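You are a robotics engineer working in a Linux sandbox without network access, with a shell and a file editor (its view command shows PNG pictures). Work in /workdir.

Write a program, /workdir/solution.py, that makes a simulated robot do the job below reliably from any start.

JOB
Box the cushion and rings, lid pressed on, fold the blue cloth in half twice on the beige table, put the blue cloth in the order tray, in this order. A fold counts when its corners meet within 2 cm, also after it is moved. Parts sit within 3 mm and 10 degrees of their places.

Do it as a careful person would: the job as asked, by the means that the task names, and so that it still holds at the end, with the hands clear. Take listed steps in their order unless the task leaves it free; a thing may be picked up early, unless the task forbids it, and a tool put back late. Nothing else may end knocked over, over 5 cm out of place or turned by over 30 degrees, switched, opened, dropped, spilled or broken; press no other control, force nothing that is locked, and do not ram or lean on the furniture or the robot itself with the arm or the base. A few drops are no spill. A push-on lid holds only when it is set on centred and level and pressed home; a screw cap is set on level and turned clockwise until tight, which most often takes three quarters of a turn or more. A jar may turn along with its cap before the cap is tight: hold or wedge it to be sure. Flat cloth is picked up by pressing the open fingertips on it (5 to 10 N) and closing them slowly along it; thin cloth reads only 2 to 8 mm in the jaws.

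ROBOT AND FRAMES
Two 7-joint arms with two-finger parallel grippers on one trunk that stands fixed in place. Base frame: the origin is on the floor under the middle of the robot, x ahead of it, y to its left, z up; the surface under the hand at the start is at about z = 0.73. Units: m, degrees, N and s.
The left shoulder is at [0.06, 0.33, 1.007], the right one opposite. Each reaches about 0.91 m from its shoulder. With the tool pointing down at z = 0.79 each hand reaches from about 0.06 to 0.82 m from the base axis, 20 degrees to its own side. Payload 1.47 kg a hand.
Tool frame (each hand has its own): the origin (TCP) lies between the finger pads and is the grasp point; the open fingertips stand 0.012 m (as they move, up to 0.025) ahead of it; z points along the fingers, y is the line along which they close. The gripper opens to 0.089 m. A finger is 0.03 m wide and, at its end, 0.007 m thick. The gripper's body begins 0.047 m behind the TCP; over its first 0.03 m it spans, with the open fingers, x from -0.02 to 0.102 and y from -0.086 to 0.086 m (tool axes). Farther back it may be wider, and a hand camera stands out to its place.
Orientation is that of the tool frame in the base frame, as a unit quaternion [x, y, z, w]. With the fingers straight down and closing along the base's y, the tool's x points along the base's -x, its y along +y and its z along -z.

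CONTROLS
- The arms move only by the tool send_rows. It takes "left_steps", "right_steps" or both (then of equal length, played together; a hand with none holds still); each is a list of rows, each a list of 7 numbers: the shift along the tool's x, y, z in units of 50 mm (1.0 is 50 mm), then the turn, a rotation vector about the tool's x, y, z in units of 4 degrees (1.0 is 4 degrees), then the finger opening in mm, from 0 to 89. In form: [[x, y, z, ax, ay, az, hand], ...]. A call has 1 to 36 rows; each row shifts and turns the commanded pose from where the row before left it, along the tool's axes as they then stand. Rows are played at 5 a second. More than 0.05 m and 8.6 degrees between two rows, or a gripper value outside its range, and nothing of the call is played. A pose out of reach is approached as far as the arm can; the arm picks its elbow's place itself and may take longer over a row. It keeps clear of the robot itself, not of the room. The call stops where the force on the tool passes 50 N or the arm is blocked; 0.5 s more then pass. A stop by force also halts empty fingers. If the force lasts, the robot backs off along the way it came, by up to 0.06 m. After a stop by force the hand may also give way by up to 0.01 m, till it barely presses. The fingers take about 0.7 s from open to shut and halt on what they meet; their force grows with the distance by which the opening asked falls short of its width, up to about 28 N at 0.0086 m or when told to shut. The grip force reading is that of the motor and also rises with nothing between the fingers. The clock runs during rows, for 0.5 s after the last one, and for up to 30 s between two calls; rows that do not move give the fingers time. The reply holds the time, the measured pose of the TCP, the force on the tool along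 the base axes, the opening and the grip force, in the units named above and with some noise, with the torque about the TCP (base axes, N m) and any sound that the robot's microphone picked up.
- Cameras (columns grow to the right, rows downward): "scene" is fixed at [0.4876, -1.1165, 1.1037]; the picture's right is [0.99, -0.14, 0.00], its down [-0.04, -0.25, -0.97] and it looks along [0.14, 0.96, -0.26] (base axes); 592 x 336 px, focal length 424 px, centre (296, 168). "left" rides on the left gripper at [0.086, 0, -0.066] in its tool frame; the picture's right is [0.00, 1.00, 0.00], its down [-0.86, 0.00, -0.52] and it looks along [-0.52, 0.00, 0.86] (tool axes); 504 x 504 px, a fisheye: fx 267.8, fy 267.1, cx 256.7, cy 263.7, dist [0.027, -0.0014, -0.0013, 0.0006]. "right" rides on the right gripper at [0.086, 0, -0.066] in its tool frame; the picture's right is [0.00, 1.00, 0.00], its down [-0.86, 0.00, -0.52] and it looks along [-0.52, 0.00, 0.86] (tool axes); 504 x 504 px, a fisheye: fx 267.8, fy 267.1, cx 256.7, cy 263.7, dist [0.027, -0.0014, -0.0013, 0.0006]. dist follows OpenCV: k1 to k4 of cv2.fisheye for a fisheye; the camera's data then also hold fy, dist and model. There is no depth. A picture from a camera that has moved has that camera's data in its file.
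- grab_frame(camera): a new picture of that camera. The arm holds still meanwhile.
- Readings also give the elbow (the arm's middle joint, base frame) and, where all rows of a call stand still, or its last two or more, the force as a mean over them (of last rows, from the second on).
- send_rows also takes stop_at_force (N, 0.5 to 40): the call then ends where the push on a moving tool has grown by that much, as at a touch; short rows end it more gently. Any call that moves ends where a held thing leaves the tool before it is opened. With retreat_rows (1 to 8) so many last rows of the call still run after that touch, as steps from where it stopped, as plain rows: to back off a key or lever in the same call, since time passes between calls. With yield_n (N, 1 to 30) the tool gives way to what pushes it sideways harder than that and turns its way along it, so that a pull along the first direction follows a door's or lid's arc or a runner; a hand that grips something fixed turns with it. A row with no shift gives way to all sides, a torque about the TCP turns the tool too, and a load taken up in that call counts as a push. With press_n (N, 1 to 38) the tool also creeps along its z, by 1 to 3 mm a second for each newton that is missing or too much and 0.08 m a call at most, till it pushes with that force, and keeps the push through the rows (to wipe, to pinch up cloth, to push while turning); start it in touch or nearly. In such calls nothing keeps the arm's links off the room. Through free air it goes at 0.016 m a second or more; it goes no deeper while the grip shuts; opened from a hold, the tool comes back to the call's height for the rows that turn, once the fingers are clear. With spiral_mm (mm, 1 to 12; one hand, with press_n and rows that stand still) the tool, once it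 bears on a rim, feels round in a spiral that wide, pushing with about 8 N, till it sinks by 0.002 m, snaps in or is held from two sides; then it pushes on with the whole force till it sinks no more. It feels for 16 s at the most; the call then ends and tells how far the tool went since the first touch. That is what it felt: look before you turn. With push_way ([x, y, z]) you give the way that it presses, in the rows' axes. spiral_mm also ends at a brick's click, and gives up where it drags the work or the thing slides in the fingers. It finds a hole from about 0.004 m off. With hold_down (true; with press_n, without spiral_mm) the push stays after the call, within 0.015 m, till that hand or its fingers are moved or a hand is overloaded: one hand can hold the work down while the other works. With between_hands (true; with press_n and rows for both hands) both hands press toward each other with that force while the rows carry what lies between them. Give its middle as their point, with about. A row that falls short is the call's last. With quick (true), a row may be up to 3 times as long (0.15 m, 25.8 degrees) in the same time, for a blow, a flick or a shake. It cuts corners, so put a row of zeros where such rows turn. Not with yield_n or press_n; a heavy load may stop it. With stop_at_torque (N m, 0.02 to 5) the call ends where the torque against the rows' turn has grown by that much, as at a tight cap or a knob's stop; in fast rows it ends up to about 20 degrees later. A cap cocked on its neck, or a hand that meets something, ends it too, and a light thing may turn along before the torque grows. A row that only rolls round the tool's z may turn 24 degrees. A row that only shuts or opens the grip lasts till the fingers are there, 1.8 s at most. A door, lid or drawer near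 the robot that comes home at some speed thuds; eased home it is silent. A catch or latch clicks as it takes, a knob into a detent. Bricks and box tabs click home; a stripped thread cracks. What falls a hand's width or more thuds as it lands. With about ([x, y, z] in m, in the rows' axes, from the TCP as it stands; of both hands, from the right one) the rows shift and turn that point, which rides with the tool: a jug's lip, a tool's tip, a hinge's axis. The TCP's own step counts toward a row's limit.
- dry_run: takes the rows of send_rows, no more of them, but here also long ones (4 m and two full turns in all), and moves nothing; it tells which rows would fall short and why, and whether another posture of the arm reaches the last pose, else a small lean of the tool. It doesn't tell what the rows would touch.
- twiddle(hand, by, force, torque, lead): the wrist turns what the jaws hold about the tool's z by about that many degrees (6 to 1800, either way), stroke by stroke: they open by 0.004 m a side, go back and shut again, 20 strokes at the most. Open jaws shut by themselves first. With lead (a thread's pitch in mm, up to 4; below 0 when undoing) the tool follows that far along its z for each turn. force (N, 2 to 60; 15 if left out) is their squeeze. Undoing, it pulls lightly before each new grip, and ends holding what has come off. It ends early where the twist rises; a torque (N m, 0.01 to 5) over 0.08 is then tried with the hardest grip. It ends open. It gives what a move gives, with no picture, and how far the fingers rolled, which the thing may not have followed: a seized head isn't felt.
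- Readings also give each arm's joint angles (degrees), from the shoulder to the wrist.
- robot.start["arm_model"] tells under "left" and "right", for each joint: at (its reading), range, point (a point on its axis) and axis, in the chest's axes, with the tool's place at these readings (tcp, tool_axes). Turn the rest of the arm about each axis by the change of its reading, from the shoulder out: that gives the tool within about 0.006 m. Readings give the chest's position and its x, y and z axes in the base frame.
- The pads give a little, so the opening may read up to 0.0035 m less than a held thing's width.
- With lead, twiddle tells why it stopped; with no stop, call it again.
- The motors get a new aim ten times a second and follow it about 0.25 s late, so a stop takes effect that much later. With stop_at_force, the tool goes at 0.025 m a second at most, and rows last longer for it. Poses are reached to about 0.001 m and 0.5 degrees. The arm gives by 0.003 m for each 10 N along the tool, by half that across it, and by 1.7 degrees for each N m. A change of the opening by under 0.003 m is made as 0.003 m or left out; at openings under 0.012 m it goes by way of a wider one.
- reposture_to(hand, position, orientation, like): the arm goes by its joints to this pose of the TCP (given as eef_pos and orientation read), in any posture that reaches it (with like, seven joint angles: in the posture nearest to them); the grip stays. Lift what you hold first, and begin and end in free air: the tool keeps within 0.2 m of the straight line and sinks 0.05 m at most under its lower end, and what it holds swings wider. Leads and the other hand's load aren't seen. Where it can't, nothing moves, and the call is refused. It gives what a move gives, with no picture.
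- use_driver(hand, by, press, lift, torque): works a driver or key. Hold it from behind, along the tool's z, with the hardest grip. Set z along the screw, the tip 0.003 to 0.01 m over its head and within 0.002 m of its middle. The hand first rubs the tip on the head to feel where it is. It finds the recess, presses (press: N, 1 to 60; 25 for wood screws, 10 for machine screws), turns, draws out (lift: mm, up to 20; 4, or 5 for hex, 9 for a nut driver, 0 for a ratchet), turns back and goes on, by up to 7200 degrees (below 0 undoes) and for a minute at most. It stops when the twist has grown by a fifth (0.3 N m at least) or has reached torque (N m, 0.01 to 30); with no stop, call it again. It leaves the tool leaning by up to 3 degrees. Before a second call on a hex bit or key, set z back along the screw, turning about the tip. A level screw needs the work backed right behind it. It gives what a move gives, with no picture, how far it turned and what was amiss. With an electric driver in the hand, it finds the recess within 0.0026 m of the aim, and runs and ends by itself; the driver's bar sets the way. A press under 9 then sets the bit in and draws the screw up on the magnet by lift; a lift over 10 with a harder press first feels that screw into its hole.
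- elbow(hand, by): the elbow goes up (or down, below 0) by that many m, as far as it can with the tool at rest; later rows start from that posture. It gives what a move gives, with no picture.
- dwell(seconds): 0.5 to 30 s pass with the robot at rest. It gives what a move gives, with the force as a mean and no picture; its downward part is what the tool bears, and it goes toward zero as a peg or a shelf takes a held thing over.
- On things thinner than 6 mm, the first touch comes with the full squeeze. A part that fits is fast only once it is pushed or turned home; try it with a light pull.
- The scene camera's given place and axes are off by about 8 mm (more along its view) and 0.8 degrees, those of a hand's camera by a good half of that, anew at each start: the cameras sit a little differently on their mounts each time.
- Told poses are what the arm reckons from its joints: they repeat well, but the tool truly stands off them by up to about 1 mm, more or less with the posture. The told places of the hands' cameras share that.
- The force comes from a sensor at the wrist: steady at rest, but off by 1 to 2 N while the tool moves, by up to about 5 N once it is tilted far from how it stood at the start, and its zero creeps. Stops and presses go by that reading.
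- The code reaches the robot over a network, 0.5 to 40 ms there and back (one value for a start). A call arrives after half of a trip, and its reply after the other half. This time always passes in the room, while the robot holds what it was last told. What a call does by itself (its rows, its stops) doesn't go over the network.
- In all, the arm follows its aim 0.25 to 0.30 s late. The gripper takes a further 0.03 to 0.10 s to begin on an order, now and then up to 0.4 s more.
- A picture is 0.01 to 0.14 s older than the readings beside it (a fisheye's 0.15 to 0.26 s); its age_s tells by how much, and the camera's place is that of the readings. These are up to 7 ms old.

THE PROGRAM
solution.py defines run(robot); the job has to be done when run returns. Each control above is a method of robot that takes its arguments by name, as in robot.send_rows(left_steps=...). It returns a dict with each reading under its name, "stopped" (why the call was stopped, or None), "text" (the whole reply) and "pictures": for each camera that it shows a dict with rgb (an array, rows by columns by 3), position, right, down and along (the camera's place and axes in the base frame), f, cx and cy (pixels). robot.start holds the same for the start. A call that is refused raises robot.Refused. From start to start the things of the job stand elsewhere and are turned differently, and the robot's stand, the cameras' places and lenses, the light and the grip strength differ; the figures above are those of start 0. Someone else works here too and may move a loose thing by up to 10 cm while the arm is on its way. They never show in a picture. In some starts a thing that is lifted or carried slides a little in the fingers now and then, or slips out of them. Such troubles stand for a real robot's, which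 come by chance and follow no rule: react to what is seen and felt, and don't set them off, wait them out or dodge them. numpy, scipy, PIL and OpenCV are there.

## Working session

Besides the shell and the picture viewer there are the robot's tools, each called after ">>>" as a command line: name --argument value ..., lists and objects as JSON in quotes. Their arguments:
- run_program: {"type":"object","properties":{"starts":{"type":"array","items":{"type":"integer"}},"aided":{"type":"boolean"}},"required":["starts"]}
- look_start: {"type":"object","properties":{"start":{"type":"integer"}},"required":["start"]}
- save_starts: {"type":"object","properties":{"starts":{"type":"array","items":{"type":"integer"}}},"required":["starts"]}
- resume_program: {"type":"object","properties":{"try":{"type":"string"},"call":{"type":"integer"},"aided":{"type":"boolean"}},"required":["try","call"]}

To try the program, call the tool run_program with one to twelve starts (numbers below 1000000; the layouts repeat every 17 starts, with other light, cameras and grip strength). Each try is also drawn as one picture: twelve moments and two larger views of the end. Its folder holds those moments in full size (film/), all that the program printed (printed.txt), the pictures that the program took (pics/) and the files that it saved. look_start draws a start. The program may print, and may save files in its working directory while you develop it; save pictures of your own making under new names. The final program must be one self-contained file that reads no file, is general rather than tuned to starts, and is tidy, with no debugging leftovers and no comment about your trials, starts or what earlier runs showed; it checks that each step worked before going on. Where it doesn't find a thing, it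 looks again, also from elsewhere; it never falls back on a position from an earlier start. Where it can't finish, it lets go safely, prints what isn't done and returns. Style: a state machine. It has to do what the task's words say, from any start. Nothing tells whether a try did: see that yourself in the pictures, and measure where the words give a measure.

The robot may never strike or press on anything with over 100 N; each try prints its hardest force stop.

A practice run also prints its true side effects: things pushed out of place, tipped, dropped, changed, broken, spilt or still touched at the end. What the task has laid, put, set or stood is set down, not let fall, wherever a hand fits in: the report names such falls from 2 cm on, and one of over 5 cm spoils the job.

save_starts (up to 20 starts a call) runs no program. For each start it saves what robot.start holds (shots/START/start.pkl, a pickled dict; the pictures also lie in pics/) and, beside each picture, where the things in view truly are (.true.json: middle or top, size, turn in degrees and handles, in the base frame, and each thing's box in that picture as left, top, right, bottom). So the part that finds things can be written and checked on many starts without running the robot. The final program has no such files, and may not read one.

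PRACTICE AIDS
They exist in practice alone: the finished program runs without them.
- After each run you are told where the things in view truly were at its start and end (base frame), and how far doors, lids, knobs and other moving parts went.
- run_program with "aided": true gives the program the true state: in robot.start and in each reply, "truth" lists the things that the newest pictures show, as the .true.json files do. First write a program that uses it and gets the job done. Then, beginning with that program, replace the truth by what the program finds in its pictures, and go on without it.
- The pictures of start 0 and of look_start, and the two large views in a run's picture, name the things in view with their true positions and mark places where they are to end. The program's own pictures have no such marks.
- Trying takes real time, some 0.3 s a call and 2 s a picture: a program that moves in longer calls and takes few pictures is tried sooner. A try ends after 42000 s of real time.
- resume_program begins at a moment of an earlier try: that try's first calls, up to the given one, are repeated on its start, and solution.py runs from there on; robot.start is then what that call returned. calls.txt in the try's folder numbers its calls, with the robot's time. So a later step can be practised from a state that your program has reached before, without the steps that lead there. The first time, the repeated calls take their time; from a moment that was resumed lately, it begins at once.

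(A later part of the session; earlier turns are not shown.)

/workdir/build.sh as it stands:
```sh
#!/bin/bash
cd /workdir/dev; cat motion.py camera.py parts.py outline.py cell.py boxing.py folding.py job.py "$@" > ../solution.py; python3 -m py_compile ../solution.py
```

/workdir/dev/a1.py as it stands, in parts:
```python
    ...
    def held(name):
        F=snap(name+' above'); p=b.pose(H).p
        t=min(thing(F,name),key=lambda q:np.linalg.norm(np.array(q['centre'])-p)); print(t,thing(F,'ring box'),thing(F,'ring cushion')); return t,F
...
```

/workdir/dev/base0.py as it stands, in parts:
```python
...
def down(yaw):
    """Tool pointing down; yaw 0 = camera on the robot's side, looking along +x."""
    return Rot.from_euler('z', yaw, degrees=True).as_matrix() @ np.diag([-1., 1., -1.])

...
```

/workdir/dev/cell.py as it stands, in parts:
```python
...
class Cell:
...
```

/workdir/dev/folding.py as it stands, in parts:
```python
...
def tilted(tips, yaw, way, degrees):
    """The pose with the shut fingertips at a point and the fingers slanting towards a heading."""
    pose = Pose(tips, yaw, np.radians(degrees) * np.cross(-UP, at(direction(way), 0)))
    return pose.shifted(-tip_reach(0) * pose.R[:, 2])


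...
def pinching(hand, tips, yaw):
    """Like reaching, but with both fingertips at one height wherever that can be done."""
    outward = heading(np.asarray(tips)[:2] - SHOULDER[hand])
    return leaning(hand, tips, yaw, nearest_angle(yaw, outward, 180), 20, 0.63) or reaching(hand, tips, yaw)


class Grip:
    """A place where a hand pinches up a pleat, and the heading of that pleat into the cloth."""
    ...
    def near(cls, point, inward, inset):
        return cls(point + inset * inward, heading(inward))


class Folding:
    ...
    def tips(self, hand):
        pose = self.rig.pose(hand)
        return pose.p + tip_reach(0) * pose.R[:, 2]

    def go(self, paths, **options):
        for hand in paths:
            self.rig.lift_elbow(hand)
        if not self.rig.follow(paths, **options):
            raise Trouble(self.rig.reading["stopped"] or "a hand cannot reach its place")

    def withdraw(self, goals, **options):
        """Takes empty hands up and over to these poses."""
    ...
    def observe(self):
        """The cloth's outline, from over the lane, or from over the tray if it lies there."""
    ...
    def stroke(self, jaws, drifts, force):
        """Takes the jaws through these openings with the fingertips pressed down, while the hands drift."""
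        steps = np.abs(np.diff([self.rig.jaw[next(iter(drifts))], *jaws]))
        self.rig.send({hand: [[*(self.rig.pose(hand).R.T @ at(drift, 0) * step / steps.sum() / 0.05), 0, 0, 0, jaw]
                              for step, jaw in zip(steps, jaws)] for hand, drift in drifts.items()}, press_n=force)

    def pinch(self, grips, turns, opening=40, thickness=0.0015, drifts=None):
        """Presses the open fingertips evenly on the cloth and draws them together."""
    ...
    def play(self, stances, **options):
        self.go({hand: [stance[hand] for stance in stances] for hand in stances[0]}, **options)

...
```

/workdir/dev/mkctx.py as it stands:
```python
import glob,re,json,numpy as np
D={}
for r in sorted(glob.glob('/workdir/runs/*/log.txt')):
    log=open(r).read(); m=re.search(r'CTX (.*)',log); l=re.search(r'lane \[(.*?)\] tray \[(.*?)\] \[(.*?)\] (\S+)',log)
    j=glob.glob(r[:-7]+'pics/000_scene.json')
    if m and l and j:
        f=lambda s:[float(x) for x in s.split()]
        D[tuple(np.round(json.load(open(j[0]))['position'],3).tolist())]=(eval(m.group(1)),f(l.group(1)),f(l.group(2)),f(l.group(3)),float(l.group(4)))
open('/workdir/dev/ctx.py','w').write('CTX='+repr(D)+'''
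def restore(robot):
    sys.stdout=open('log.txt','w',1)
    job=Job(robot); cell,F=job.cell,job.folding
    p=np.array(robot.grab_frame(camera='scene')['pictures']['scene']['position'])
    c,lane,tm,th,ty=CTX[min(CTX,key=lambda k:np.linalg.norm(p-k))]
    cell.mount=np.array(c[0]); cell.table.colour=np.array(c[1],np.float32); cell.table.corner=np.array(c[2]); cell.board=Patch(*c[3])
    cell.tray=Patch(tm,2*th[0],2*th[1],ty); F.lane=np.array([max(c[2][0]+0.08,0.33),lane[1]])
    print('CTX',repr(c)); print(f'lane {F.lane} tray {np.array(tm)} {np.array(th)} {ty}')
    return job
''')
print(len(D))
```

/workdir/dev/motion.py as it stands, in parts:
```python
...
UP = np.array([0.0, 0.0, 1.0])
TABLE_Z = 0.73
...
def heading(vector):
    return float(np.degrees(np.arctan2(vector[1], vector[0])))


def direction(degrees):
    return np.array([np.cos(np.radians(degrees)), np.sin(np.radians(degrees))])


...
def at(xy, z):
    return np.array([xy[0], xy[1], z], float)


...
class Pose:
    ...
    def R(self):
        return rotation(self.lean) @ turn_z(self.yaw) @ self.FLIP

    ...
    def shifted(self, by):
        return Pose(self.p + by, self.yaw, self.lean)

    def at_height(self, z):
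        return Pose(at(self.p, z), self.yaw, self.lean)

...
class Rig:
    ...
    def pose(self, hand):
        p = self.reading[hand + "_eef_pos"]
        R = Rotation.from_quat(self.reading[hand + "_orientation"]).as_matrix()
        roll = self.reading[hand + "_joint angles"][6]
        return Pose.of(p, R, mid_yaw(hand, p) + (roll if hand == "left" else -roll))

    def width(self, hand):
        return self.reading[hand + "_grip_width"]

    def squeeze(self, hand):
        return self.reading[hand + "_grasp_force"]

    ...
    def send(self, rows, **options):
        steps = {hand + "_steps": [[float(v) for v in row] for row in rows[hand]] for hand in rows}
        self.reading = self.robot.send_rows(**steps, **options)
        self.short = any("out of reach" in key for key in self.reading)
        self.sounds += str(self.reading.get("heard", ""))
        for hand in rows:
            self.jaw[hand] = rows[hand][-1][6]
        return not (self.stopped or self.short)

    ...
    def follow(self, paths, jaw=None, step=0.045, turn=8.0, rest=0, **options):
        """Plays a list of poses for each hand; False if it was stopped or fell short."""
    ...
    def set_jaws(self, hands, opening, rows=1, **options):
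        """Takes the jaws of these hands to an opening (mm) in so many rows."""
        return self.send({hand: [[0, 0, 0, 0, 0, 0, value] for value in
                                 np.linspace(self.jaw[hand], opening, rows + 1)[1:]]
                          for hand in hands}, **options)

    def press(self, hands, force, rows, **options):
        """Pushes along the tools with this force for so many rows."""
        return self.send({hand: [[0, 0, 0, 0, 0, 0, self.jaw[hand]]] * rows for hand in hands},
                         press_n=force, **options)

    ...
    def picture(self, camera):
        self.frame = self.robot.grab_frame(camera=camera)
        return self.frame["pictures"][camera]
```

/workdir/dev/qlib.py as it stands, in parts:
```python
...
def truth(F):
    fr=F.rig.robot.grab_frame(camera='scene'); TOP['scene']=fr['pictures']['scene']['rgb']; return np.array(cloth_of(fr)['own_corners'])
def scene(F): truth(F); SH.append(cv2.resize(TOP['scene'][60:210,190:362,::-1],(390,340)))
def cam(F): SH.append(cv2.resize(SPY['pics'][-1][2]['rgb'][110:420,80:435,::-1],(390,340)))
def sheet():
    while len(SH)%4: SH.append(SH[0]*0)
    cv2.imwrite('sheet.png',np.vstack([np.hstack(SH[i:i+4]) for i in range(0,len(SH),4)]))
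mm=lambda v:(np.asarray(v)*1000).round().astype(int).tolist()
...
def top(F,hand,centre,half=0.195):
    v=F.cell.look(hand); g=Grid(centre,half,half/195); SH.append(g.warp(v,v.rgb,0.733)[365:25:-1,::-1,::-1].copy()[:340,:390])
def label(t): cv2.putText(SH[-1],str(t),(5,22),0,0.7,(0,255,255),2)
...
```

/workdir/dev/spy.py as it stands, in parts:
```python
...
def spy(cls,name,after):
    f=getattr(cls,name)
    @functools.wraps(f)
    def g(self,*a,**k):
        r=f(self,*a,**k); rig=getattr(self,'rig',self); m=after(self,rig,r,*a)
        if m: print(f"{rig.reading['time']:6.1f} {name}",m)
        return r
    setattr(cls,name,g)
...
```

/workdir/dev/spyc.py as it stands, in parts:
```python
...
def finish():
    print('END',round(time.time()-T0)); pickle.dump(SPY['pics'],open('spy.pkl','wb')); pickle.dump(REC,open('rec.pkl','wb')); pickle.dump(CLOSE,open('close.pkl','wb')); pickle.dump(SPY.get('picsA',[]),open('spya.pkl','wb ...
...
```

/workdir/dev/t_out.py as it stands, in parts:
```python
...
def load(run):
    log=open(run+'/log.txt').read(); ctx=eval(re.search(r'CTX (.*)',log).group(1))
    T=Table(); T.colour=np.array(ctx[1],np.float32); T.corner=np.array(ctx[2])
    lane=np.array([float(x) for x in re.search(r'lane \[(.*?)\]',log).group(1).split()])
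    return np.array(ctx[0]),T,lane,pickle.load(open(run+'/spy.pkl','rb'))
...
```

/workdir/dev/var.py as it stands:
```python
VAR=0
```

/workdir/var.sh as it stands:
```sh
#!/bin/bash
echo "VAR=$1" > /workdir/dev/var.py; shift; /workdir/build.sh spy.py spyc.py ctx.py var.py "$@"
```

View /workdir/runs/044_start3/sheet.png

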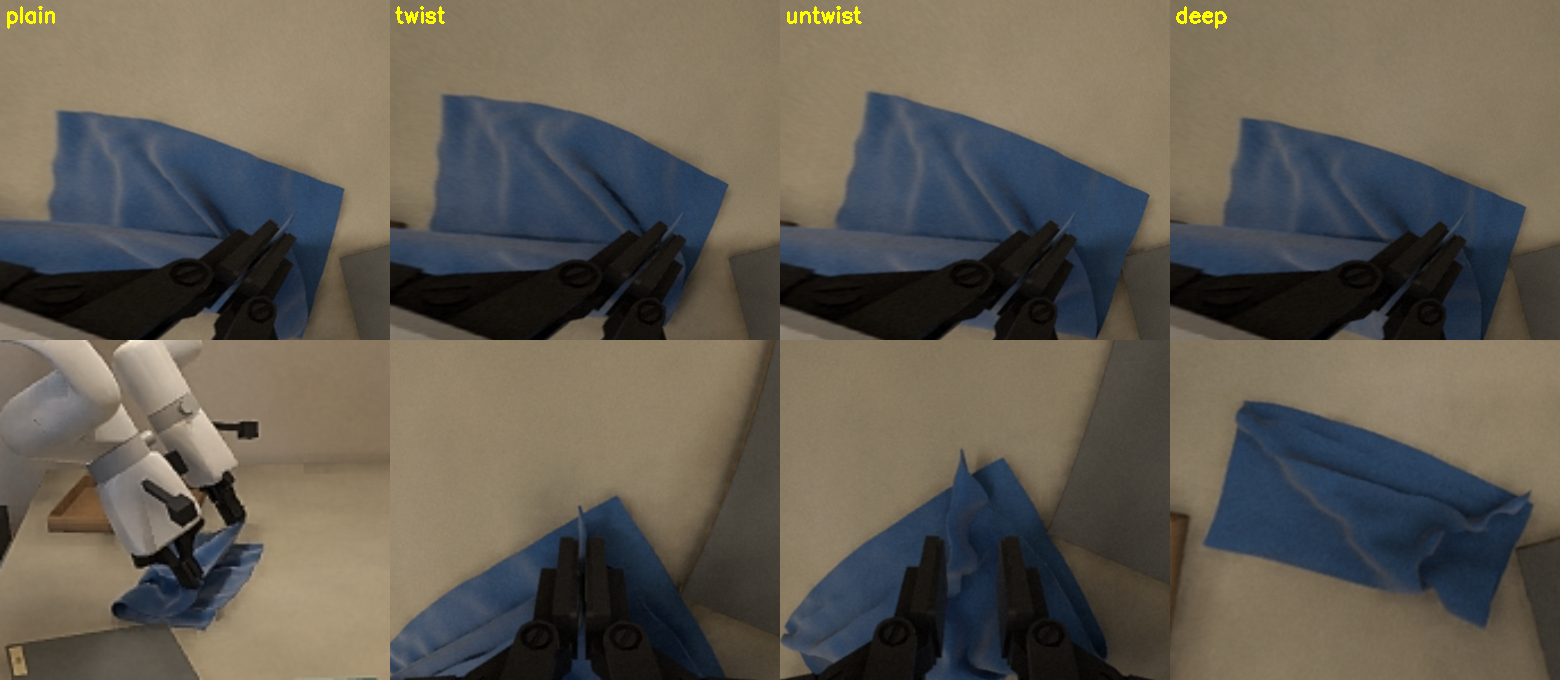

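```bash
cd /workdir && ls runs/044_start3/pics | head -30 | tr '\n' ' '; python3 - <<'EOF'
import pickle,cv2,numpy as np
P=pickle.load(open('runs/044_start3/spy.pkl','rb'))
print([(round(p[0]),p[1]) for p in P])
ims=[cv2.imread('runs/044_start3/top01.png')[:480,:504]]
ims+= [P[i][2]['rgb'][:480,:,::-1] for i in (3,)]
import glob
fs=sorted(glob.glob('runs/044_start3/film/*'))
print(fs)
cv2.imwrite('v/a.png',np.hstack([cv2.convertScaleAbs(i,alpha=1.7) for i in ims]))
EOF
```

```text
227_right.json 227_right.png 228_scene.json 228_scene.png 231_right.json 231_right.png 233_left.json 233_left.png 234_right.json 234_right.png 235_scene.json 235_scene.png 247_scene.json 247_scene.png 248_right.json 248_right.png 251_scene.json 251_scene.png 252_right.json 252_right.png 256_scene.json 256_scene.png 257_right.json 257_right.png 261_scene.json 261_scene.png 262_right.json 262_right.png 263_left.json 263_left.png [(317, 'right'), (320, 'left'), (320, 'right'), (343, 'right'), (353, 'right'), (364, 'right'), (375, 'right'), (375, 'left'), (375, 'right'), (381, 'right'), (386, 'right'), (394, 'right'), (394, 'right')]
['runs/044_start3/film/00_314s.png', 'runs/044_start3/film/01_314s.png', 'runs/044_start3/film/02_320s.png', 'runs/044_start3/film/03_343s.png', 'runs/044_start3/film/04_353s.png', 'runs/044_start3/film/05_364s.png', 'runs/044_start3/film/06_375s.png', 'runs/044_start3/film/07_377s.png', 'runs/044_start3/film/08_377s.png', 'runs/044_start3/film/09_383s.png', 'runs/044_start3/film/10_386s.png', 'runs/044_start3/film/11_395s.png']
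```

View /workdir/v/a.png

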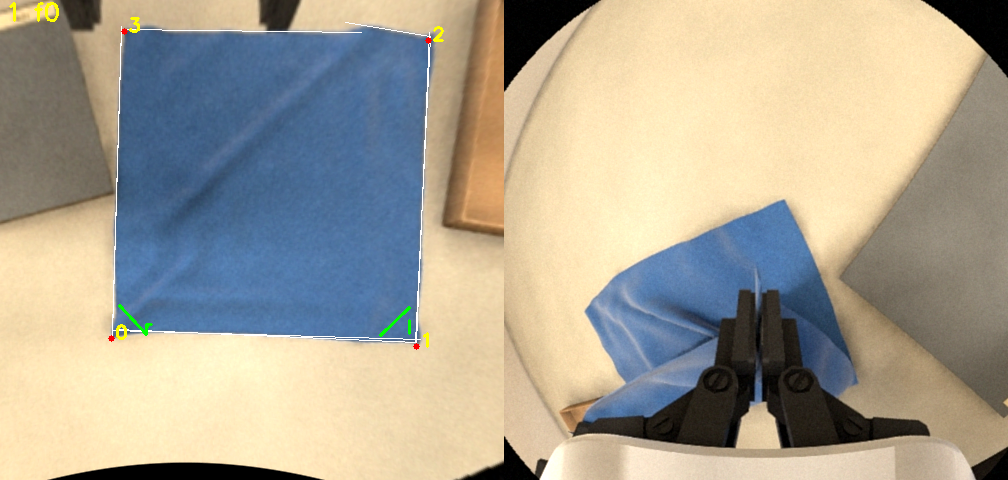

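```bash
cd /workdir
cat > dev/q5.py <<'EOF'
SIDE={'left':1,'right':-1}
def iron(F,starts,way,yaws,force=4,reach=80,tilt=2):
    rig=F.rig; down={h:tilted(at(starts[h],TABLE_Z+0.002),yaws[h],way,tilt) for h in starts}
    F.go({h:[down[h].shifted(0.04*UP)] for h in down},jaw=13)
    rig.follow({h:[down[h]] for h in down},step=0.012,stop_at_force=3); rig.press(down,force,3)
    F.stroke(list(np.linspace(13,reach,9)[1:]),{h:(reach-13)/2000*direction(way) for h in down},force)
    rig.follow({h:[rig.pose(h).shifted(0.04*UP)] for h in down},step=0.015,rest=2)
def fold1(F,op,m,s,slant):
    rig=F.rig; C=truth(F); o=np.argsort(C[:,0]); far=dict(zip(('right','left'),sorted(o[2:],key=lambda i:C[i,1]))); near=dict(zip(('right','left'),sorted(o[:2],key=lambda i:C[i,1])))
    a=heading(C[far['left']]-C[far['right']]); u=direction(a+90); flap=op/1000+m
    yaw={h:180+a-90+90*SIDE[h] for h in far}; F.wrist_yaw=lambda h,g,t:yaw[h]
    g={h:C[far[h],:2]+(op/2000+m)*u-SIDE[h]*s[h]*direction(a) for h in far}
    F.pinch({h:Grip(g[h],a) for h in far},{h:0 for h in far},op,drifts={h:op/2000*u for h in far}); C0=C
    def report(tag,pics=True):
        C=truth(F); print(f'{tag:8}',*[f"{h[0]} top-low {mm(C[far[h]]-C[near[h]])} slid {mm((C-C0)[near[h],:2])} tip {mm(C[far[h]]-F.tips(h))}" for h in far])
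        if pics:
            for h in far: rig.picture(h); cam(F); label(tag)
        return C
    report('pinched',False)
    p0={h:F.tips(h)[:2] for h in far}
    def goals(C):
        a=heading(C[near['left']]-C[near['right']]); u=direction(a+90)
        return {h:C[near[h],:2]-flap*u-SIDE[h]*s[h]*direction(a) for h in far},a
    p1,a1=goals(C)
    def st(share,z,sl): return {h:tilted(at(p0[h]+share*(p1[h]-p0[h]),TABLE_Z+z),yaw[h]+share*(a1-a),a1-90,sl*slant) for h in far}
    F.play([st(0.12,0.05,0),st(0.3,0.09,0.2),st(0.5,0.112,0.5),st(0.7,0.095,0.8)],step=0.02,rest=2); C0b=report('mid',False); scene(F)
    p1,a1=goals(C0b); C0=C0b
    F.play([st(0.88,0.05,1),st(1,0.014,1)],step=0.015,rest=2); report('low'); scene(F)
    rig.set_jaws(far,13); rig.set_jaws(far,22,2); F.held.clear()
    F.go({h:[rig.pose(h).shifted(-0.045*rig.pose(h).R[:,2])] for h in far},step=0.012,rest=2); report('free')
    u=direction(a1+90); iron(F,{h:p1[h]-0.035*u for h in far},a1+90,{h:yaw[h]+a1-a for h in far},reach=85); report('ironed',False)
    F.withdraw({h:rig.pose(h).at_height(0.85) for h in far}); F.outline=F.observe(); top(F,'right',F.outline.centre); rig.picture('right'); scene(F)
def run(robot):
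    job=restore(robot); F=job.folding
    try:
        F.outline=F.observe(); fold1(F,30,0.003,{'left':0.016,'right':0.045},25)
    except Trouble as e: print('TROUBLE',e)
    finally: sheet(); finish()
EOF
./var.sh 0 qlib.py q5.py
```

```text
(no output)
```

>>> resume_program --try "029_start3" --call 190 --aided true

```text
start 3: the program ran to its end; ended at 357 s after 34 calls; force stops 0; side effects: none; picture: runs/045_start3/film.png
truly, at the start (base frame, m): ring box middle [0.292, -0.216, 0.747], turned 126.0 degrees; ring cushion middle [0.439, -0.122, 0.751], turned -162.0 degrees; copper ring middle [0.392, -0.191, 0.75], turned 118.0 degrees; copper ring middle [0.266, -0.353, 0.741], turned -18.0 degrees; copper ring middle [0.324, -0.357, 0.741], turned 132.0 degrees; ring box lid middle [0.292, -0.05, 0.754], turned -125.0 degrees; blue cloth middle [0.431, 0.129, 0.746], its own corners [[0.494, 0.043, 0.731], [0.43, 0.132, 0.731], [0.338, 0.237, 0.731], [0.498, 0.132, 0.731]], 28% lying open; beige table top [0.596, 0.152, 0.73], turned 90.0 degrees; order tray top [0.382, 0.446, 0.734], turned -100.0 degrees; grey work board middle [0.377, -0.156, 0.737], turned -75.0 degrees
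truly, at the end (base frame, m): ring box middle [0.619, -0.266, 0.738], turned 180.0 degrees; ring box lid middle [0.619, -0.266, 0.762], turned 180.0 degrees; blue cloth middle [0.363, 0.145, 0.734], its own corners [[0.298, -0.005, 0.752], [0.308, 0.297, 0.746], [0.29, 0.301, 0.74], [0.281, -0.004, 0.735]], 50% lying open; beige table top [0.596, 0.152, 0.73], turned 90.0 degrees; order tray top [0.382, 0.446, 0.734], turned -100.0 degrees; order tray middle [0.382, 0.446, 0.744], turned -100.0 degrees; grey work board middle [0.377, -0.156, 0.737], turned -75.0 degrees
```

```bash
cd /workdir && tail -n +4 runs/045_start3/log.txt | grep -v elbow | cut -c1-200
```

```text
 317.2 observe top1 cover 1.04 true [307 305 306 304] diag [435 430] quad [297 304 313 308] flaw 8
 331.4 shut w 0.0024 F 25.0
 341.0 shut w 0.0019 F 22.2
 343.5 pinch r 4.1>2.4mm 25N  -0.9/-0.1 -0.8/-0.7 l 5.1>1.9mm 22N  +0.7/-0.4 +0.3/-0.1
pinched  r top-low [289, -11, 14] slid [1, 1] tip [15, -42, -1] l top-low [270, -14, 9] slid [2, 2] tip [1, 15, 1]
mid      r top-low [119, -2, 95] slid [1, 1] tip [13, -42, 4] l top-low [103, -5, 85] slid [2, 1] tip [0, 16, 1]
low      r top-low [43, -2, 13] slid [-1, 1] tip [7, -44, 3] l top-low [33, -2, 4] slid [-1, 0] tip [-1, 15, 1]
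 356.6 send {'left hand out of reach, approached as far as the arm can': "row 2 (row 2: the arm would meet the robot's body; short by 0.004 m and 0.0 degrees)"} 
TROUBLE a hand cannot reach its place
END 135
```

View /workdir/runs/045_start3/sheet.png

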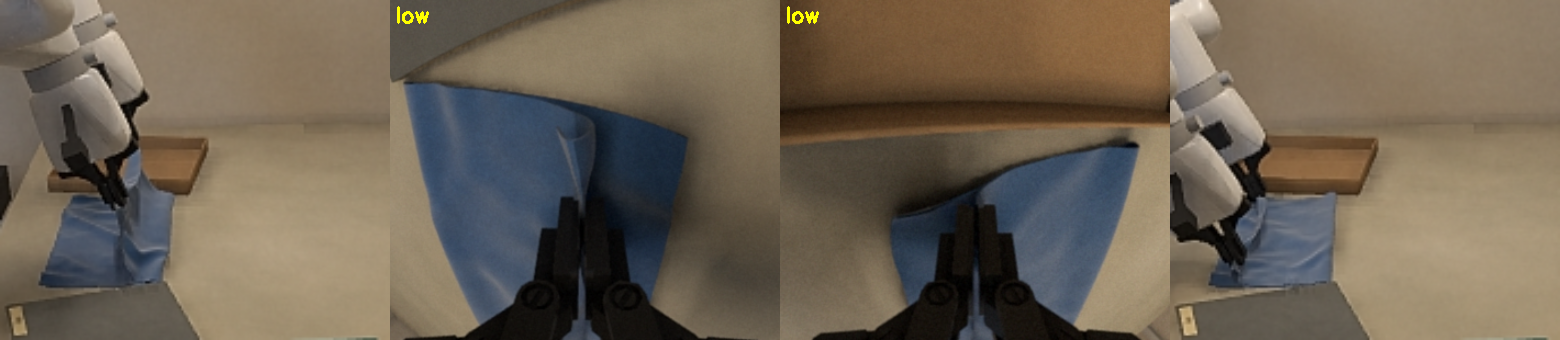

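```bash
cd /workdir && sed -i 's/rig.pose(h).shifted(-0.045\*rig.pose(h).R\[:,2\])\] for h in far/rig.pose(h).shifted(0.04*UP)] for h in far/; s/0.045},25)/0.045},10)/; s/report(.low.); scene(F)/report("low",False)/; s/C0b=report(.mid.,False); scene(F)/C0b=report("mid",False)/; s/report(.ironed.,False)/report("ironed")/' dev/q5.py && ./var.sh 0 qlib.py q5.py
```

```text
(no output)
```

>>> resume_program --try "029_start3" --call 190 --aided true

```text
start 3: the program ran to its end; ended at 368 s after 47 calls; force stops 0; side effects: none; picture: runs/046_start3/film.png
truly, at the start (base frame, m): ring box middle [0.292, -0.216, 0.747], turned 126.0 degrees; ring cushion middle [0.439, -0.122, 0.751], turned -162.0 degrees; copper ring middle [0.392, -0.191, 0.75], turned 118.0 degrees; copper ring middle [0.266, -0.353, 0.741], turned -18.0 degrees; copper ring middle [0.324, -0.357, 0.741], turned 132.0 degrees; ring box lid middle [0.292, -0.05, 0.754], turned -125.0 degrees; blue cloth middle [0.431, 0.129, 0.746], its own corners [[0.494, 0.043, 0.731], [0.43, 0.132, 0.731], [0.338, 0.237, 0.731], [0.498, 0.132, 0.731]], 28% lying open; beige table top [0.596, 0.152, 0.73], turned 90.0 degrees; order tray top [0.382, 0.446, 0.734], turned -100.0 degrees; grey work board middle [0.377, -0.156, 0.737], turned -75.0 degrees
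truly, at the end (base frame, m): ring box middle [0.619, -0.266, 0.738], turned 180.0 degrees; ring box lid middle [0.619, -0.266, 0.762], turned 180.0 degrees; blue cloth middle [0.352, 0.164, 0.733], its own corners [[0.299, 0.0, 0.747], [0.271, 0.301, 0.754], [0.269, 0.314, 0.738], [0.293, 0.009, 0.734]], 50% lying open; beige table top [0.596, 0.152, 0.73], turned 90.0 degrees; order tray top [0.382, 0.446, 0.734], turned -100.0 degrees; order tray middle [0.382, 0.446, 0.744], turned -100.0 degrees; grey work board middle [0.377, -0.156, 0.737], turned -75.0 degrees
```

```bash
cd /workdir && tail -n +5 runs/046_start3/log.txt | grep -v elbow | cut -c1-200
```

```text
 330.6 shut w 0.0024 F 25.0
 340.6 shut w 0.0019 F 20.8
 343.0 pinch r 4.3>2.4mm 25N  -0.8/0.1 -0.1/-0.2 l 4.3>1.9mm 21N  +0.6/-0.2 +0.1/-0.1
pinched  r top-low [288, -19, 14] slid [0, 9] tip [15, -42, -1] l top-low [271, -24, 0] slid [10, 8] tip [10, 11, -9]
mid      r top-low [115, -13, 92] slid [5, 11] tip [13, -42, 2] l top-low [115, -17, 77] slid [0, 7] tip [11, 10, -7]
low      r top-low [40, -5, 11] slid [4, 5] tip [11, -44, 2] l top-low [68, -11, -1] slid [-24, 6] tip [12, 11, -5]
free     r top-low [22, -10, 15] slid [4, 4] tip [-7, -50, -34] l top-low [77, -8, -5] slid [-25, 6] tip [19, 14, -49]
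ironed   r top-low [6, -9, 13] slid [7, 3] tip [-20, -50, -18] l top-low [2, -13, 16] slid [-21, 8] tip [-50, 12, -11]
 368.1 observe top2 cover 0.56 true [ 17 302  21 306] diag [316 294] quad [160 315 159 319] flaw 11
END 140
```

View /workdir/runs/046_start3/sheet.png

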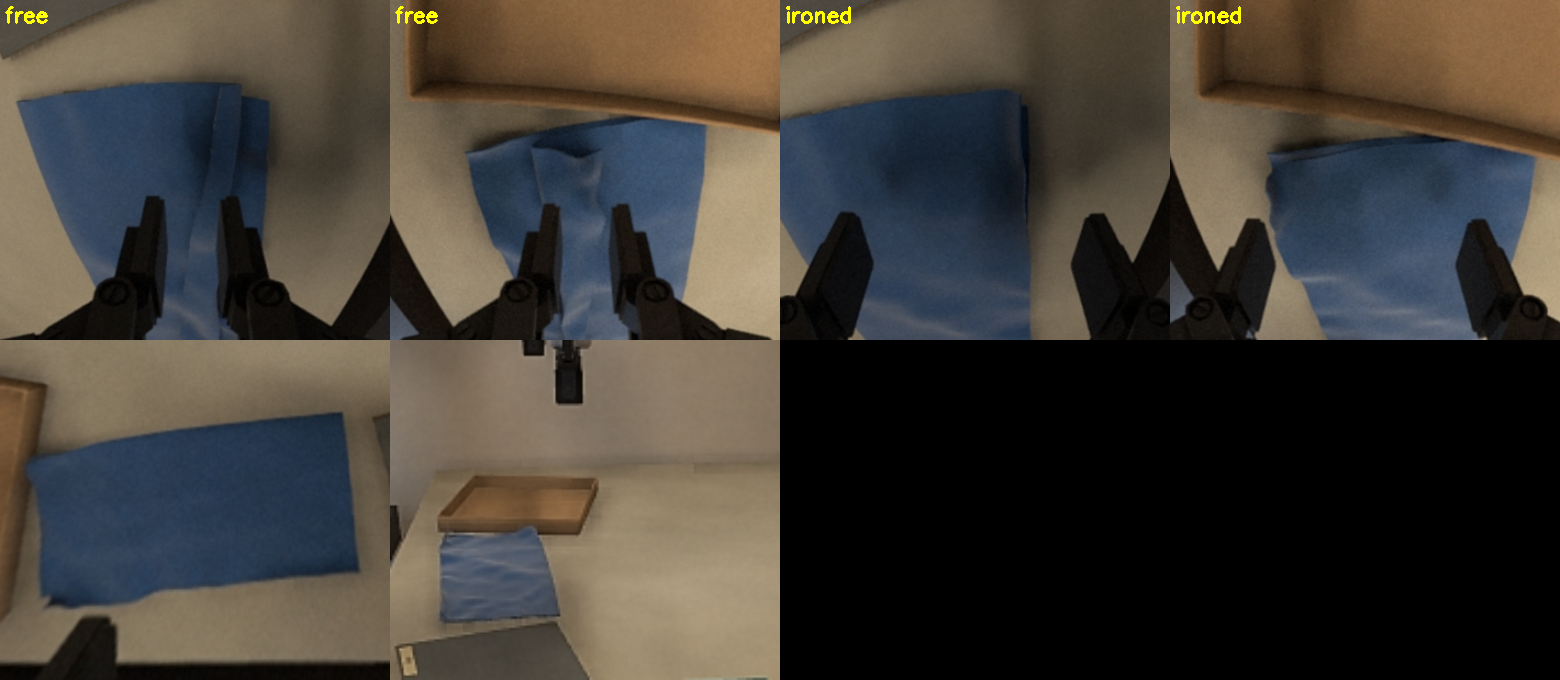

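```bash
cd /workdir; sed -n 191,222p runs/046_start3/calls.txt | tr '\n' ';' | sed 's/send_rows/s/g'; grep -h "pinch " runs/039_start*/log.txt | grep -oE "[lr] [0-9.]+>[0-9.]+mm" | cut -c3- | sort | uniq -c | sort -k1nr | head -24 | tr '\n' ' '; grep -c " shut " runs/039_start*/log.txt | tr '\n' ' '
```

```text
191 314.3 s grab_frame;192 315.4 s elbow;193 317.2 s s;194 317.2 s grab_frame;195 317.4 s grab_frame;196 320.8 s s;197 323.1 s s;198 324.3 s s;199 325.8 s s;200 327.6 s s;201 328.3 s s;202 329.7 s s;203 330.6 s s;204 331.4 s s;205 332.8 s s;206 338.3 s s;207 339.6 s s;208 340.6 s s;209 341.7 s elbow;210 343.0 s s;211 343.0 s grab_frame;212 346.4 s s;213 346.4 s grab_frame;214 349.2 s s;215 349.2 s grab_frame;216 350.2 s s;217 351.3 s s;218 353.1 s s;219 353.1 s grab_frame;220 353.1 s grab_frame;221 353.1 s grab_frame;222 354.3 s s;     11 2.3>2.3mm      11 2.4>2.4mm       6 2.9>2.4mm       6 3.0>2.3mm       6 3.2>2.6mm       6 3.5>2.6mm       6 3.8>2.6mm       6 4.0>2.4mm       5 2.7>2.3mm       5 2.9>2.6mm       5 3.2>2.4mm       5 4.0>4.0mm       5 4.4>2.4mm       5 9.9>9.9mm       4 0.0>45.2mm       4 3.2>2.9mm       3 2.3>44.5mm       3 2.6>2.6mm       3 3.2>1.9mm       3 3.4>2.3mm       3 3.4>2.7mm       3 3.5>2.4mm       3 3.5>2.9mm       3 3.5>3.2mm runs/039_start0/log.txt:23 runs/039_start1/log.txt:23 runs/039_start10/log.txt:20 runs/039_start11/log.txt:24 runs/039_start12/log.txt:23 runs/039_start13/log.txt:18 runs/039_start14/log.txt:30 runs/039_start15/log.txt:27 runs/039_start16/log.txt:25 runs/039_start4/log.txt:37 runs/039_start7/log.txt:19 runs/039_start9/log.txt:43 
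```

```bash
cd /workdir && tail -1 runs/046_start3/calls.txt; cat > dev/q6.py <<'EOF'
def run(robot):
    job=restore(robot); F=job.folding; rig=F.rig
    try:
        C=truth(F); o=np.argsort(C[:,1]); R=sorted(o[:2],key=lambda i:C[i,2]); Lf=sorted(o[2:],key=lambda i:C[i,2])
        def report(tag):
            C=truth(F); print(f"{rig.reading['time']:.0f} {tag:8}",'r',mm(C[R[1]]-C[R[0]]),'l',mm(C[Lf[1]]-C[Lf[0]]),'z',mm(C[[R[0],Lf[0]],2]-TABLE_Z),'F',rig.force('right').round(1),rig.force('left').round(1)); return C
        report('start'); rig.reading=robot.dwell(seconds=20); C=report('waited')
        a=heading(C[Lf[0]]-C[R[0]]); u=direction(a+90); c={'right':C[R[0],:2]+0.014*direction(a),'left':C[Lf[0],:2]-0.014*direction(a)}; yaw={'right':a,'left':a+180}
        for force,secs in ((6,0.5),(6,15),(20,15)):
            P=lambda back,z:{h:tilted(at(c[h]-back*u,TABLE_Z+z),yaw[h],0,0) for h in c}
            F.play([P(0.035,0.1),P(0.035,0.012)],jaw=0); F.play([P(0.006,0.009)],step=0.01)
            rig.press(c,force,4); rig.reading=robot.dwell(seconds=secs); report('pressed')
            F.play([P(0.006,0.05)],step=0.015,rest=5); report(f'{force}N {secs}s')
            for h in c: rig.picture(h); cam(F)
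        rig.reading=robot.dwell(seconds=10); report('later')
    except Trouble as e: print('TROUBLE',e)
    finally: sheet(); finish()
EOF
./var.sh 0 qlib.py q6.py
```

```text
237 368.3 s grab_frame
```

>>> resume_program --try "046_start3" --call 237 --aided true

```text
start 3: the program ran to its end; ended at 452 s after 34 calls; force stops 1, the hardest at 79 N; side effects: none; picture: runs/047_start3/film.png
truly, at the start (base frame, m): ring box middle [0.292, -0.216, 0.747], turned 126.0 degrees; ring cushion middle [0.439, -0.122, 0.751], turned -162.0 degrees; copper ring middle [0.392, -0.191, 0.75], turned 118.0 degrees; copper ring middle [0.266, -0.353, 0.741], turned -18.0 degrees; copper ring middle [0.324, -0.357, 0.741], turned 132.0 degrees; ring box lid middle [0.292, -0.05, 0.754], turned -125.0 degrees; blue cloth middle [0.431, 0.129, 0.746], its own corners [[0.494, 0.043, 0.731], [0.43, 0.132, 0.731], [0.338, 0.237, 0.731], [0.498, 0.132, 0.731]], 28% lying open; beige table top [0.596, 0.152, 0.73], turned 90.0 degrees; order tray top [0.382, 0.446, 0.734], turned -100.0 degrees; grey work board middle [0.377, -0.156, 0.737], turned -75.0 degrees
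truly, at the end (base frame, m): ring box middle [0.619, -0.266, 0.738], turned 180.0 degrees; ring box lid middle [0.619, -0.266, 0.762], turned 180.0 degrees; blue cloth middle [0.352, 0.164, 0.733], its own corners [[0.297, -0.001, 0.742], [0.262, 0.303, 0.746], [0.271, 0.316, 0.737], [0.294, 0.01, 0.734]], 50% lying open; beige table top [0.596, 0.152, 0.73], turned 90.0 degrees; order tray top [0.382, 0.446, 0.734], turned -100.0 degrees; order tray middle [0.382, 0.446, 0.744], turned -100.0 degrees; grey work board middle [0.377, -0.156, 0.737], turned -75.0 degrees
```

```bash
cd /workdir && tail -n +3 runs/047_start3/log.txt | grep -v elbow | cut -c1-200
```

```text
368 start    r [6, -9, 13] l [2, -13, 16] z [4, 8] F [-0.1  0.3 -0.1] [ 0.1 -0.4  0. ]
389 waited   r [6, -9, 13] l [2, -13, 16] z [4, 8] F [-0.2  0.2 -0.1] [ 0.  -0.4 -0.1]
396 pressed  r [0, -10, 1] l [-11, -12, 7] z [0, 1] F [-0.8 -0.3  8. ] [-1.3  0.4  8. ]
398 6N 0.5s  r [4, -10, 9] l [-9, -12, 11] z [4, 6] F [ 0.1  0.3 -0. ] [-0.1 -0.4 -0.1]
418 pressed  r [0, -10, 1] l [-12, -13, 7] z [0, 1] F [-1.1 -0.6  6.5] [-1.2  0.   7.4]
420 6N 15s   r [3, -10, 9] l [-8, -12, 12] z [4, 6] F [-0.2  0.3  0.2] [ 0.  -0.1 -0. ]
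 424.0 send {'stopped in row 4 (left hand)': 'the force on the tool passed its limit at 79 N (the readings are from after the stop); the commanded pose is now the measured one'} stopped in row 4 (left
440 pressed  r [0, -10, 1] l [-11, -13, 9] z [0, 1] F [-0.1 -0.1  1.8] [-0.7 -0.2  3.9]
442 20N 15s  r [3, -11, 8] l [-9, -13, 9] z [4, 7] F [-0.4  0.1 -0.2] [-0.1 -0.3 -0.1]
452 later    r [3, -11, 8] l [-9, -13, 9] z [4, 7] F [-0.4  0.1 -0.3] [ 0.1 -0.2 -0.2]
END 326
```

```bash
cd /workdir; python3 - <<'EOF'
import json,glob,numpy as np
for s in range(17):
    T={}
    for f in glob.glob(f'shots/{s}/pics/*.true.json'):
        d=json.load(open(f)); d=d if isinstance(d,list) else d.get('things',d)
        for t in d: T.setdefault(t['name'],t)
    def box(t,hx,hy):
        c=np.array(t.get('centre',t.get('top')))[:2]; a=np.radians(t['yaw']); R=np.array([[np.cos(a),-np.sin(a)],[np.sin(a),np.cos(a)]])
        P=np.array([[i*hx,j*hy] for i in(-1,1) for j in(-1,1)])@R.T+c; return P
    tr=box(T['order tray'],.1175,.1175); b=T['grey work board']; bd=box(b,b['size'][0]/2,b['size'][1]/2); tb=T['beige table']; c=tb.get('top',tb.get('centre'))
    i=np.argmin(tr[:,1]); j=np.argmax(bd[:,1])
    print(s,'table',np.round(c[:2],2),'tray x',tr[:,0].min().round(2),tr[:,0].max().round(2),'right corner',tr[i].round(2),'| board x',bd[:,0].min().round(2),bd[:,0].max().round(2),'left corner',bd[j].round(2),'gap',(tr[i,1]-bd[j,1]).round(2))
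EOF
```

```text
0 table [0.6  0.05] tray x 0.29 0.57 right corner [0.52 0.21] | board x 0.27 0.47 left corner [ 0.27 -0.18] gap 0.39
1 table [0.6 0.1] tray x 0.27 0.57 right corner [0.34 0.29] | board x 0.25 0.47 left corner [ 0.45 -0.13] gap 0.42
2 table [0.7 0.2] tray x 0.32 0.64 right corner [0.53 0.37] | board x 0.39 0.61 left corner [ 0.59 -0.03] gap 0.4
3 table [0.6  0.15] tray x 0.25 0.52 right corner [0.48 0.31] | board x 0.25 0.5 left corner [ 0.44 -0.01] gap 0.32
4 table [0.65 0.15] tray x 0.29 0.58 right corner [0.51 0.34] | board x 0.32 0.52 left corner [ 0.32 -0.08] gap 0.42
5 table [0.7  0.15] tray x 0.41 0.66 right corner [0.43 0.34] | board x 0.38 0.61 left corner [ 0.41 -0.05] gap 0.4
6 table [0.65 0.1 ] tray x 0.28 0.6 right corner [0.48 0.26] | board x 0.27 0.49 left corner [ 0.47 -0.11] gap 0.37
7 table [0.65 0.15] tray x 0.3 0.58 right corner [0.52 0.35] | board x 0.27 0.49 left corner [ 0.47 -0.08] gap 0.43
8 table [0.7  0.15] tray x 0.37 0.68 right corner [0.59 0.29] | board x 0.39 0.61 left corner [ 0.59 -0.03] gap 0.32
9 table [0.6  0.05] tray x 0.25 0.49 right corner [0.48 0.27] | board x 0.27 0.49 left corner [ 0.3  -0.15] gap 0.43
10 table [0.6  0.15] tray x 0.26 0.51 right corner [0.49 0.36] | board x 0.25 0.47 left corner [ 0.27 -0.07] gap 0.44
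11 table [0.65 0.1 ] tray x 0.3 0.57 right corner [0.53 0.25] | board x 0.31 0.53 left corner [ 0.51 -0.09] gap 0.33
12 table [0.6 0. ] tray x 0.26 0.58 right corner [0.47 0.1 ] | board x 0.26 0.47 left corner [ 0.27 -0.21] gap 0.32
13 table [0.6 0.2] tray x 0.26 0.57 right corner [0.48 0.38] | board x 0.25 0.46 left corner [ 0.45 -0.04] gap 0.42
14 table [0.65 0.15] tray x 0.3 0.57 right corner [0.53 0.31] | board x 0.32 0.52 left corner [ 0.32 -0.08] gap 0.39
15 table [0.65 0.15] tray x 0.32 0.55 right corner [0.32 0.38] | board x 0.32 0.52 left corner [ 0.32 -0.08] gap 0.46
16 table [0.65 0.15] tray x 0.32 0.57 right corner [0.33 0.38] | board x 0.3 0.52 left corner [ 0.5  -0.05] gap 0.42
```

```bash
cd /workdir && cat > dev/q7.py <<'EOF'
def run(robot):
    job=restore(robot); F=job.folding; rig=F.rig; SIDE={'left':1,'right':-1}; H=list(SIDE)
    try:
        F.withdraw(Cell.PARK); C=truth(F); o=np.argsort(C[:,0]); mid=C[:,:2].mean(0); u=direction(180); op=32
        def st(t): return f"{t} {rig.reading['time']-t0:.1f}s "+'/'.join(f"{rig.width(h)*1000:.1f}mm {rig.squeeze(h):.0f}N z{-rig.force(h)[2]:.0f}" for h in H)
        for k,mode in enumerate(('sep_press','sep_plain','sep_light','from20','same_call','sep_plain')):
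            g={h:mid+(0.11-0.04*k,0.12*SIDE[h]) for h in H}; down={h:pinching(h,at(g[h],TABLE_Z+0.002),180+90*SIDE[h]) for h in H}
            F.go({h:[down[h].shifted(0.03*UP)] for h in H},jaw=op)
            rig.follow({h:[down[h]] for h in H},step=0.012,stop_at_force=6); rig.press(H,10,3); rig.press(H,10,4,yield_n=1); t0=rig.reading['time']; out=[mode]
            jaws={'from20':[28,24,20],'same_call':[27,22,17,13,0,0]}.get(mode,[27,22,17,13])
            F.stroke(jaws,{h:(op-jaws[-1])/2000*u for h in H},10); out.append(st('stroke'))
            if mode in('sep_press','from20'): rig.set_jaws(H,0,press_n=10)
            if mode=='sep_plain': rig.set_jaws(H,0)
            if mode=='sep_light': rig.press(H,3,3); rig.set_jaws(H,0,press_n=3)
            out.append(st('shut')); rig.set_jaws(H,0,4); out.append(st('wait'))
            F.go({h:[rig.pose(h).shifted(0.008*UP)] for h in H},step=0.004,rest=2); out.append(st('lift')); print(' | '.join(out))
            rig.follow({h:[down[h]] for h in H},step=0.006,stop_at_force=3); rig.press(H,5,2); F.stroke([13,20,27,34],{h:-op/2000*u for h in H},5)
            F.go({h:[rig.pose(h).shifted(0.03*UP)] for h in H},step=0.015)
        F.outline=F.observe()
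    except Trouble as e: print('TROUBLE',e)
    finally: finish()
EOF
./var.sh 0 qlib.py q7.py
```

```text
(no output)
```

>>> resume_program --try "029_start3" --call 190 --aided true

```text
start 3: the program ran to its end; ended at 446 s after 81 calls; force stops 0; side effects: none; picture: runs/048_start3/film.png
truly, at the start (base frame, m): ring box middle [0.292, -0.216, 0.747], turned 126.0 degrees; ring cushion middle [0.439, -0.122, 0.751], turned -162.0 degrees; copper ring middle [0.392, -0.191, 0.75], turned 118.0 degrees; copper ring middle [0.266, -0.353, 0.741], turned -18.0 degrees; copper ring middle [0.324, -0.357, 0.741], turned 132.0 degrees; ring box lid middle [0.292, -0.05, 0.754], turned -125.0 degrees; blue cloth middle [0.431, 0.129, 0.746], its own corners [[0.494, 0.043, 0.731], [0.43, 0.132, 0.731], [0.338, 0.237, 0.731], [0.498, 0.132, 0.731]], 28% lying open; beige table top [0.596, 0.152, 0.73], turned 90.0 degrees; order tray top [0.382, 0.446, 0.734], turned -100.0 degrees; grey work board middle [0.377, -0.156, 0.737], turned -75.0 degrees
truly, at the end (base frame, m): ring box middle [0.619, -0.266, 0.738], turned 180.0 degrees; ring box lid middle [0.619, -0.266, 0.762], turned 180.0 degrees; blue cloth middle [0.47, 0.143, 0.735], its own corners [[0.601, -0.019, 0.731], [0.607, 0.292, 0.734], [0.372, 0.308, 0.738], [0.348, 0.017, 0.739]], 79% lying open; beige table top [0.596, 0.152, 0.73], turned 90.0 degrees; order tray top [0.382, 0.446, 0.734], turned -100.0 degrees; order tray middle [0.382, 0.446, 0.744], turned -100.0 degrees; grey work board middle [0.377, -0.156, 0.737], turned -75.0 degrees
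```

```bash
cd /workdir && tail -n +3 runs/048_start3/log.txt | grep -v elbow | cut -c1-240
```

```text
sep_press | stroke 1.3s 12.7mm 0N z-10/12.7mm 0N z-9 | shut 6.9s 3.5mm 4N z-11/1.9mm 24N z-10 | wait 8.2s 3.5mm 5N z-11/1.9mm 24N z-10 | lift 10.6s 2.4mm 25N z0/1.9mm 25N z-0
sep_plain | stroke 1.4s 12.4mm 0N z-9/12.4mm 0N z-9 | shut 6.9s 2.7mm 4N z-9/4.1mm 4N z-9 | wait 8.3s 2.7mm 4N z-9/4.1mm 4N z-9 | lift 9.8s 2.4mm 4N z0/1.9mm 25N z0
sep_light | stroke 1.3s 12.7mm 0N z-10/12.7mm 0N z-10 | shut 8.0s 2.7mm 3N z-3/1.9mm 25N z-3 | wait 9.4s 2.7mm 2N z-3/1.9mm 25N z-3 | lift 10.9s 2.7mm 3N z0/1.9mm 26N z-0
from20 | stroke 1.1s 20.0mm 0N z-8/20.0mm 0N z-9 | shut 6.7s 2.4mm 7N z-10/2.7mm 6N z-10 | wait 8.0s 2.4mm 7N z-9/2.7mm 6N z-10 | lift 9.6s 2.4mm 7N z0/2.4mm 6N z-0
same_call | stroke 1.8s 3.5mm 3N z-8/2.4mm 25N z-9 | shut 1.8s 3.5mm 3N z-8/2.4mm 25N z-9 | wait 3.1s 3.5mm 3N z-9/2.4mm 25N z-9 | lift 4.7s 1.9mm 25N z0/2.4mm 25N z-0
sep_plain | stroke 1.9s 12.7mm 1N z-12/13.2mm 1N z-11 | shut 7.5s 2.7mm 6N z-10/4.1mm 6N z-11 | wait 8.8s 2.7mm 6N z-10/4.1mm 6N z-11 | lift 10.4s 1.9mm 4N z0/3.5mm 5N z-1
 446.1 observe top1 cover 0.88 true [256 311 236 292] diag [399 378] quad [257 317 250 308] flaw 17
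END 362
```

```bash
cd /workdir; cp dev/folding.py dev/folding_old.py; grep -n "mount" dev/boxing.py dev/parts.py dev/spy.py dev/spyc.py dev/mkctx.py | cut -c1-170; grep -n "class Patch" -A32 dev/parts.py
```

```text
dev/boxing.py:387:        mount = calibrate(self.box, [self.cell.look_from(pose) for pose in poses])
dev/boxing.py:388:        if mount is None:
dev/boxing.py:390:        self.cell.mount, self.calibrated = mount, True
dev/parts.py:159:    """The camera's mounting error, from views of one level body; None if they disagree."""
dev/parts.py:160:    body_doubt, mount_doubt = spread(20, 20, 0.2, 0.2, 0.2, 10), spread(4, 4, 4, 0.5, 0.5, 0.5)
dev/parts.py:166:            view.remount(trial[6:] * mount_doubt)
dev/parts.py:173:    return change[6:] * mount_doubt if agree else None
dev/spy.py:38:spy(Boxing,'calibrate',lambda s,rig,r,*a:f'{(s.cell.mount[:3]*1000).round(1)} {np.degrees(s.cell.mount[3:]).round(2)}')
dev/spyc.py:8:    v=View(pic,s.cell.mount,s.cell.table) if cam=='right' else View(pic,np.zeros(6),s.cell.table)
dev/spyc.py:85:    CLOSE.append(dict(tag=tag+'_top',top=TOP['n'],pic=SPY['pics'][-1][2],hand=SPY['pics'][-1][1],C=(cloth_of(rig.frame) or {}).get('own_corners'),Q=Q.corne
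dev/spyc.py:92:            CLOSE.append(dict(tag=f'{tag}_{k}{n}',top=TOP['n'],pic=pic,hand=hand,C=(cloth_of(rig.frame) or {}).get('own_corners'),Q=Q.corners,mount=F.cell.
dev/spyc.py:97:    print('CTX',repr((cell.mount.tolist(),cell.table.colour.tolist(),cell.table.corner.tolist(),(cell.board.middle.tolist(),*(2*cell.board.half).tolist(),c
dev/mkctx.py:15:    cell.mount=np.array(c[0]); cell.table.colour=np.array(c[1],np.float32); cell.table.corner=np.array(c[2]); cell.board=Patch(*c[3])
257:class Patch:
258-    """A rectangle on the table: the footprint of the board, the tray or a part."""
259-
260-    def __init__(self, middle, length, width, yaw):
261-        self.middle, self.half, self.yaw = np.asarray(middle)[:2], np.array([length, width]) / 2, yaw
262-        self.axes = turn_z(yaw)[:2, :2]
263-        self.corners = self.middle + rectangle(length, width, 0)[:, :2] @ self.axes.T
264-
265-    def distance(self, xy):
266-        """How far points lie outside it; below zero inside."""
267-        beyond = np.abs((np.asarray(xy)[..., :2] - self.middle) @ self.axes) - self.half
268-        return np.linalg.norm(np.maximum(beyond, 0), axis=-1) + np.minimum(beyond.max(-1), 0)
269-
270-
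271-def patch_of(grid, mask, sizes):
272-    """The rectangle round the mask's largest blob, if its sides are within these sizes."""
273-    blob = largest(ndimage.binary_opening(mask, iterations=int(0.006 / grid.cell)))
274-    if not blob.any():
275-        return None
276-    middle, length, width, yaw = long_side(grid.to_xy(np.argwhere(blob)[:, ::-1]))
277-    return Patch(middle, length, width, yaw) if sizes[0] < width and length < sizes[1] else None
278-
279-
280-def spot_board(view, grid):
281-    z = TABLE_Z + 0.009
282-    level, green, blue = (grid.warp(view, image, z) for image in (view.level, view.green, view.blue))
283-    grey = (blue - 0.1 * level > 0.085) & (blue > 0.02) & (blue < 0.22) & (np.abs(green) < 0.13) & (level < -0.25)
284-    return patch_of(grid, grey & on_table(view, grid, z), (0.17, 0.28))
285-
286-
287-def spot_tray(view, grid):
288-    z = TABLE_Z + 0.024
289-    green, blue = grid.warp(view, view.green, z), grid.warp(view, view.blue, z)
```

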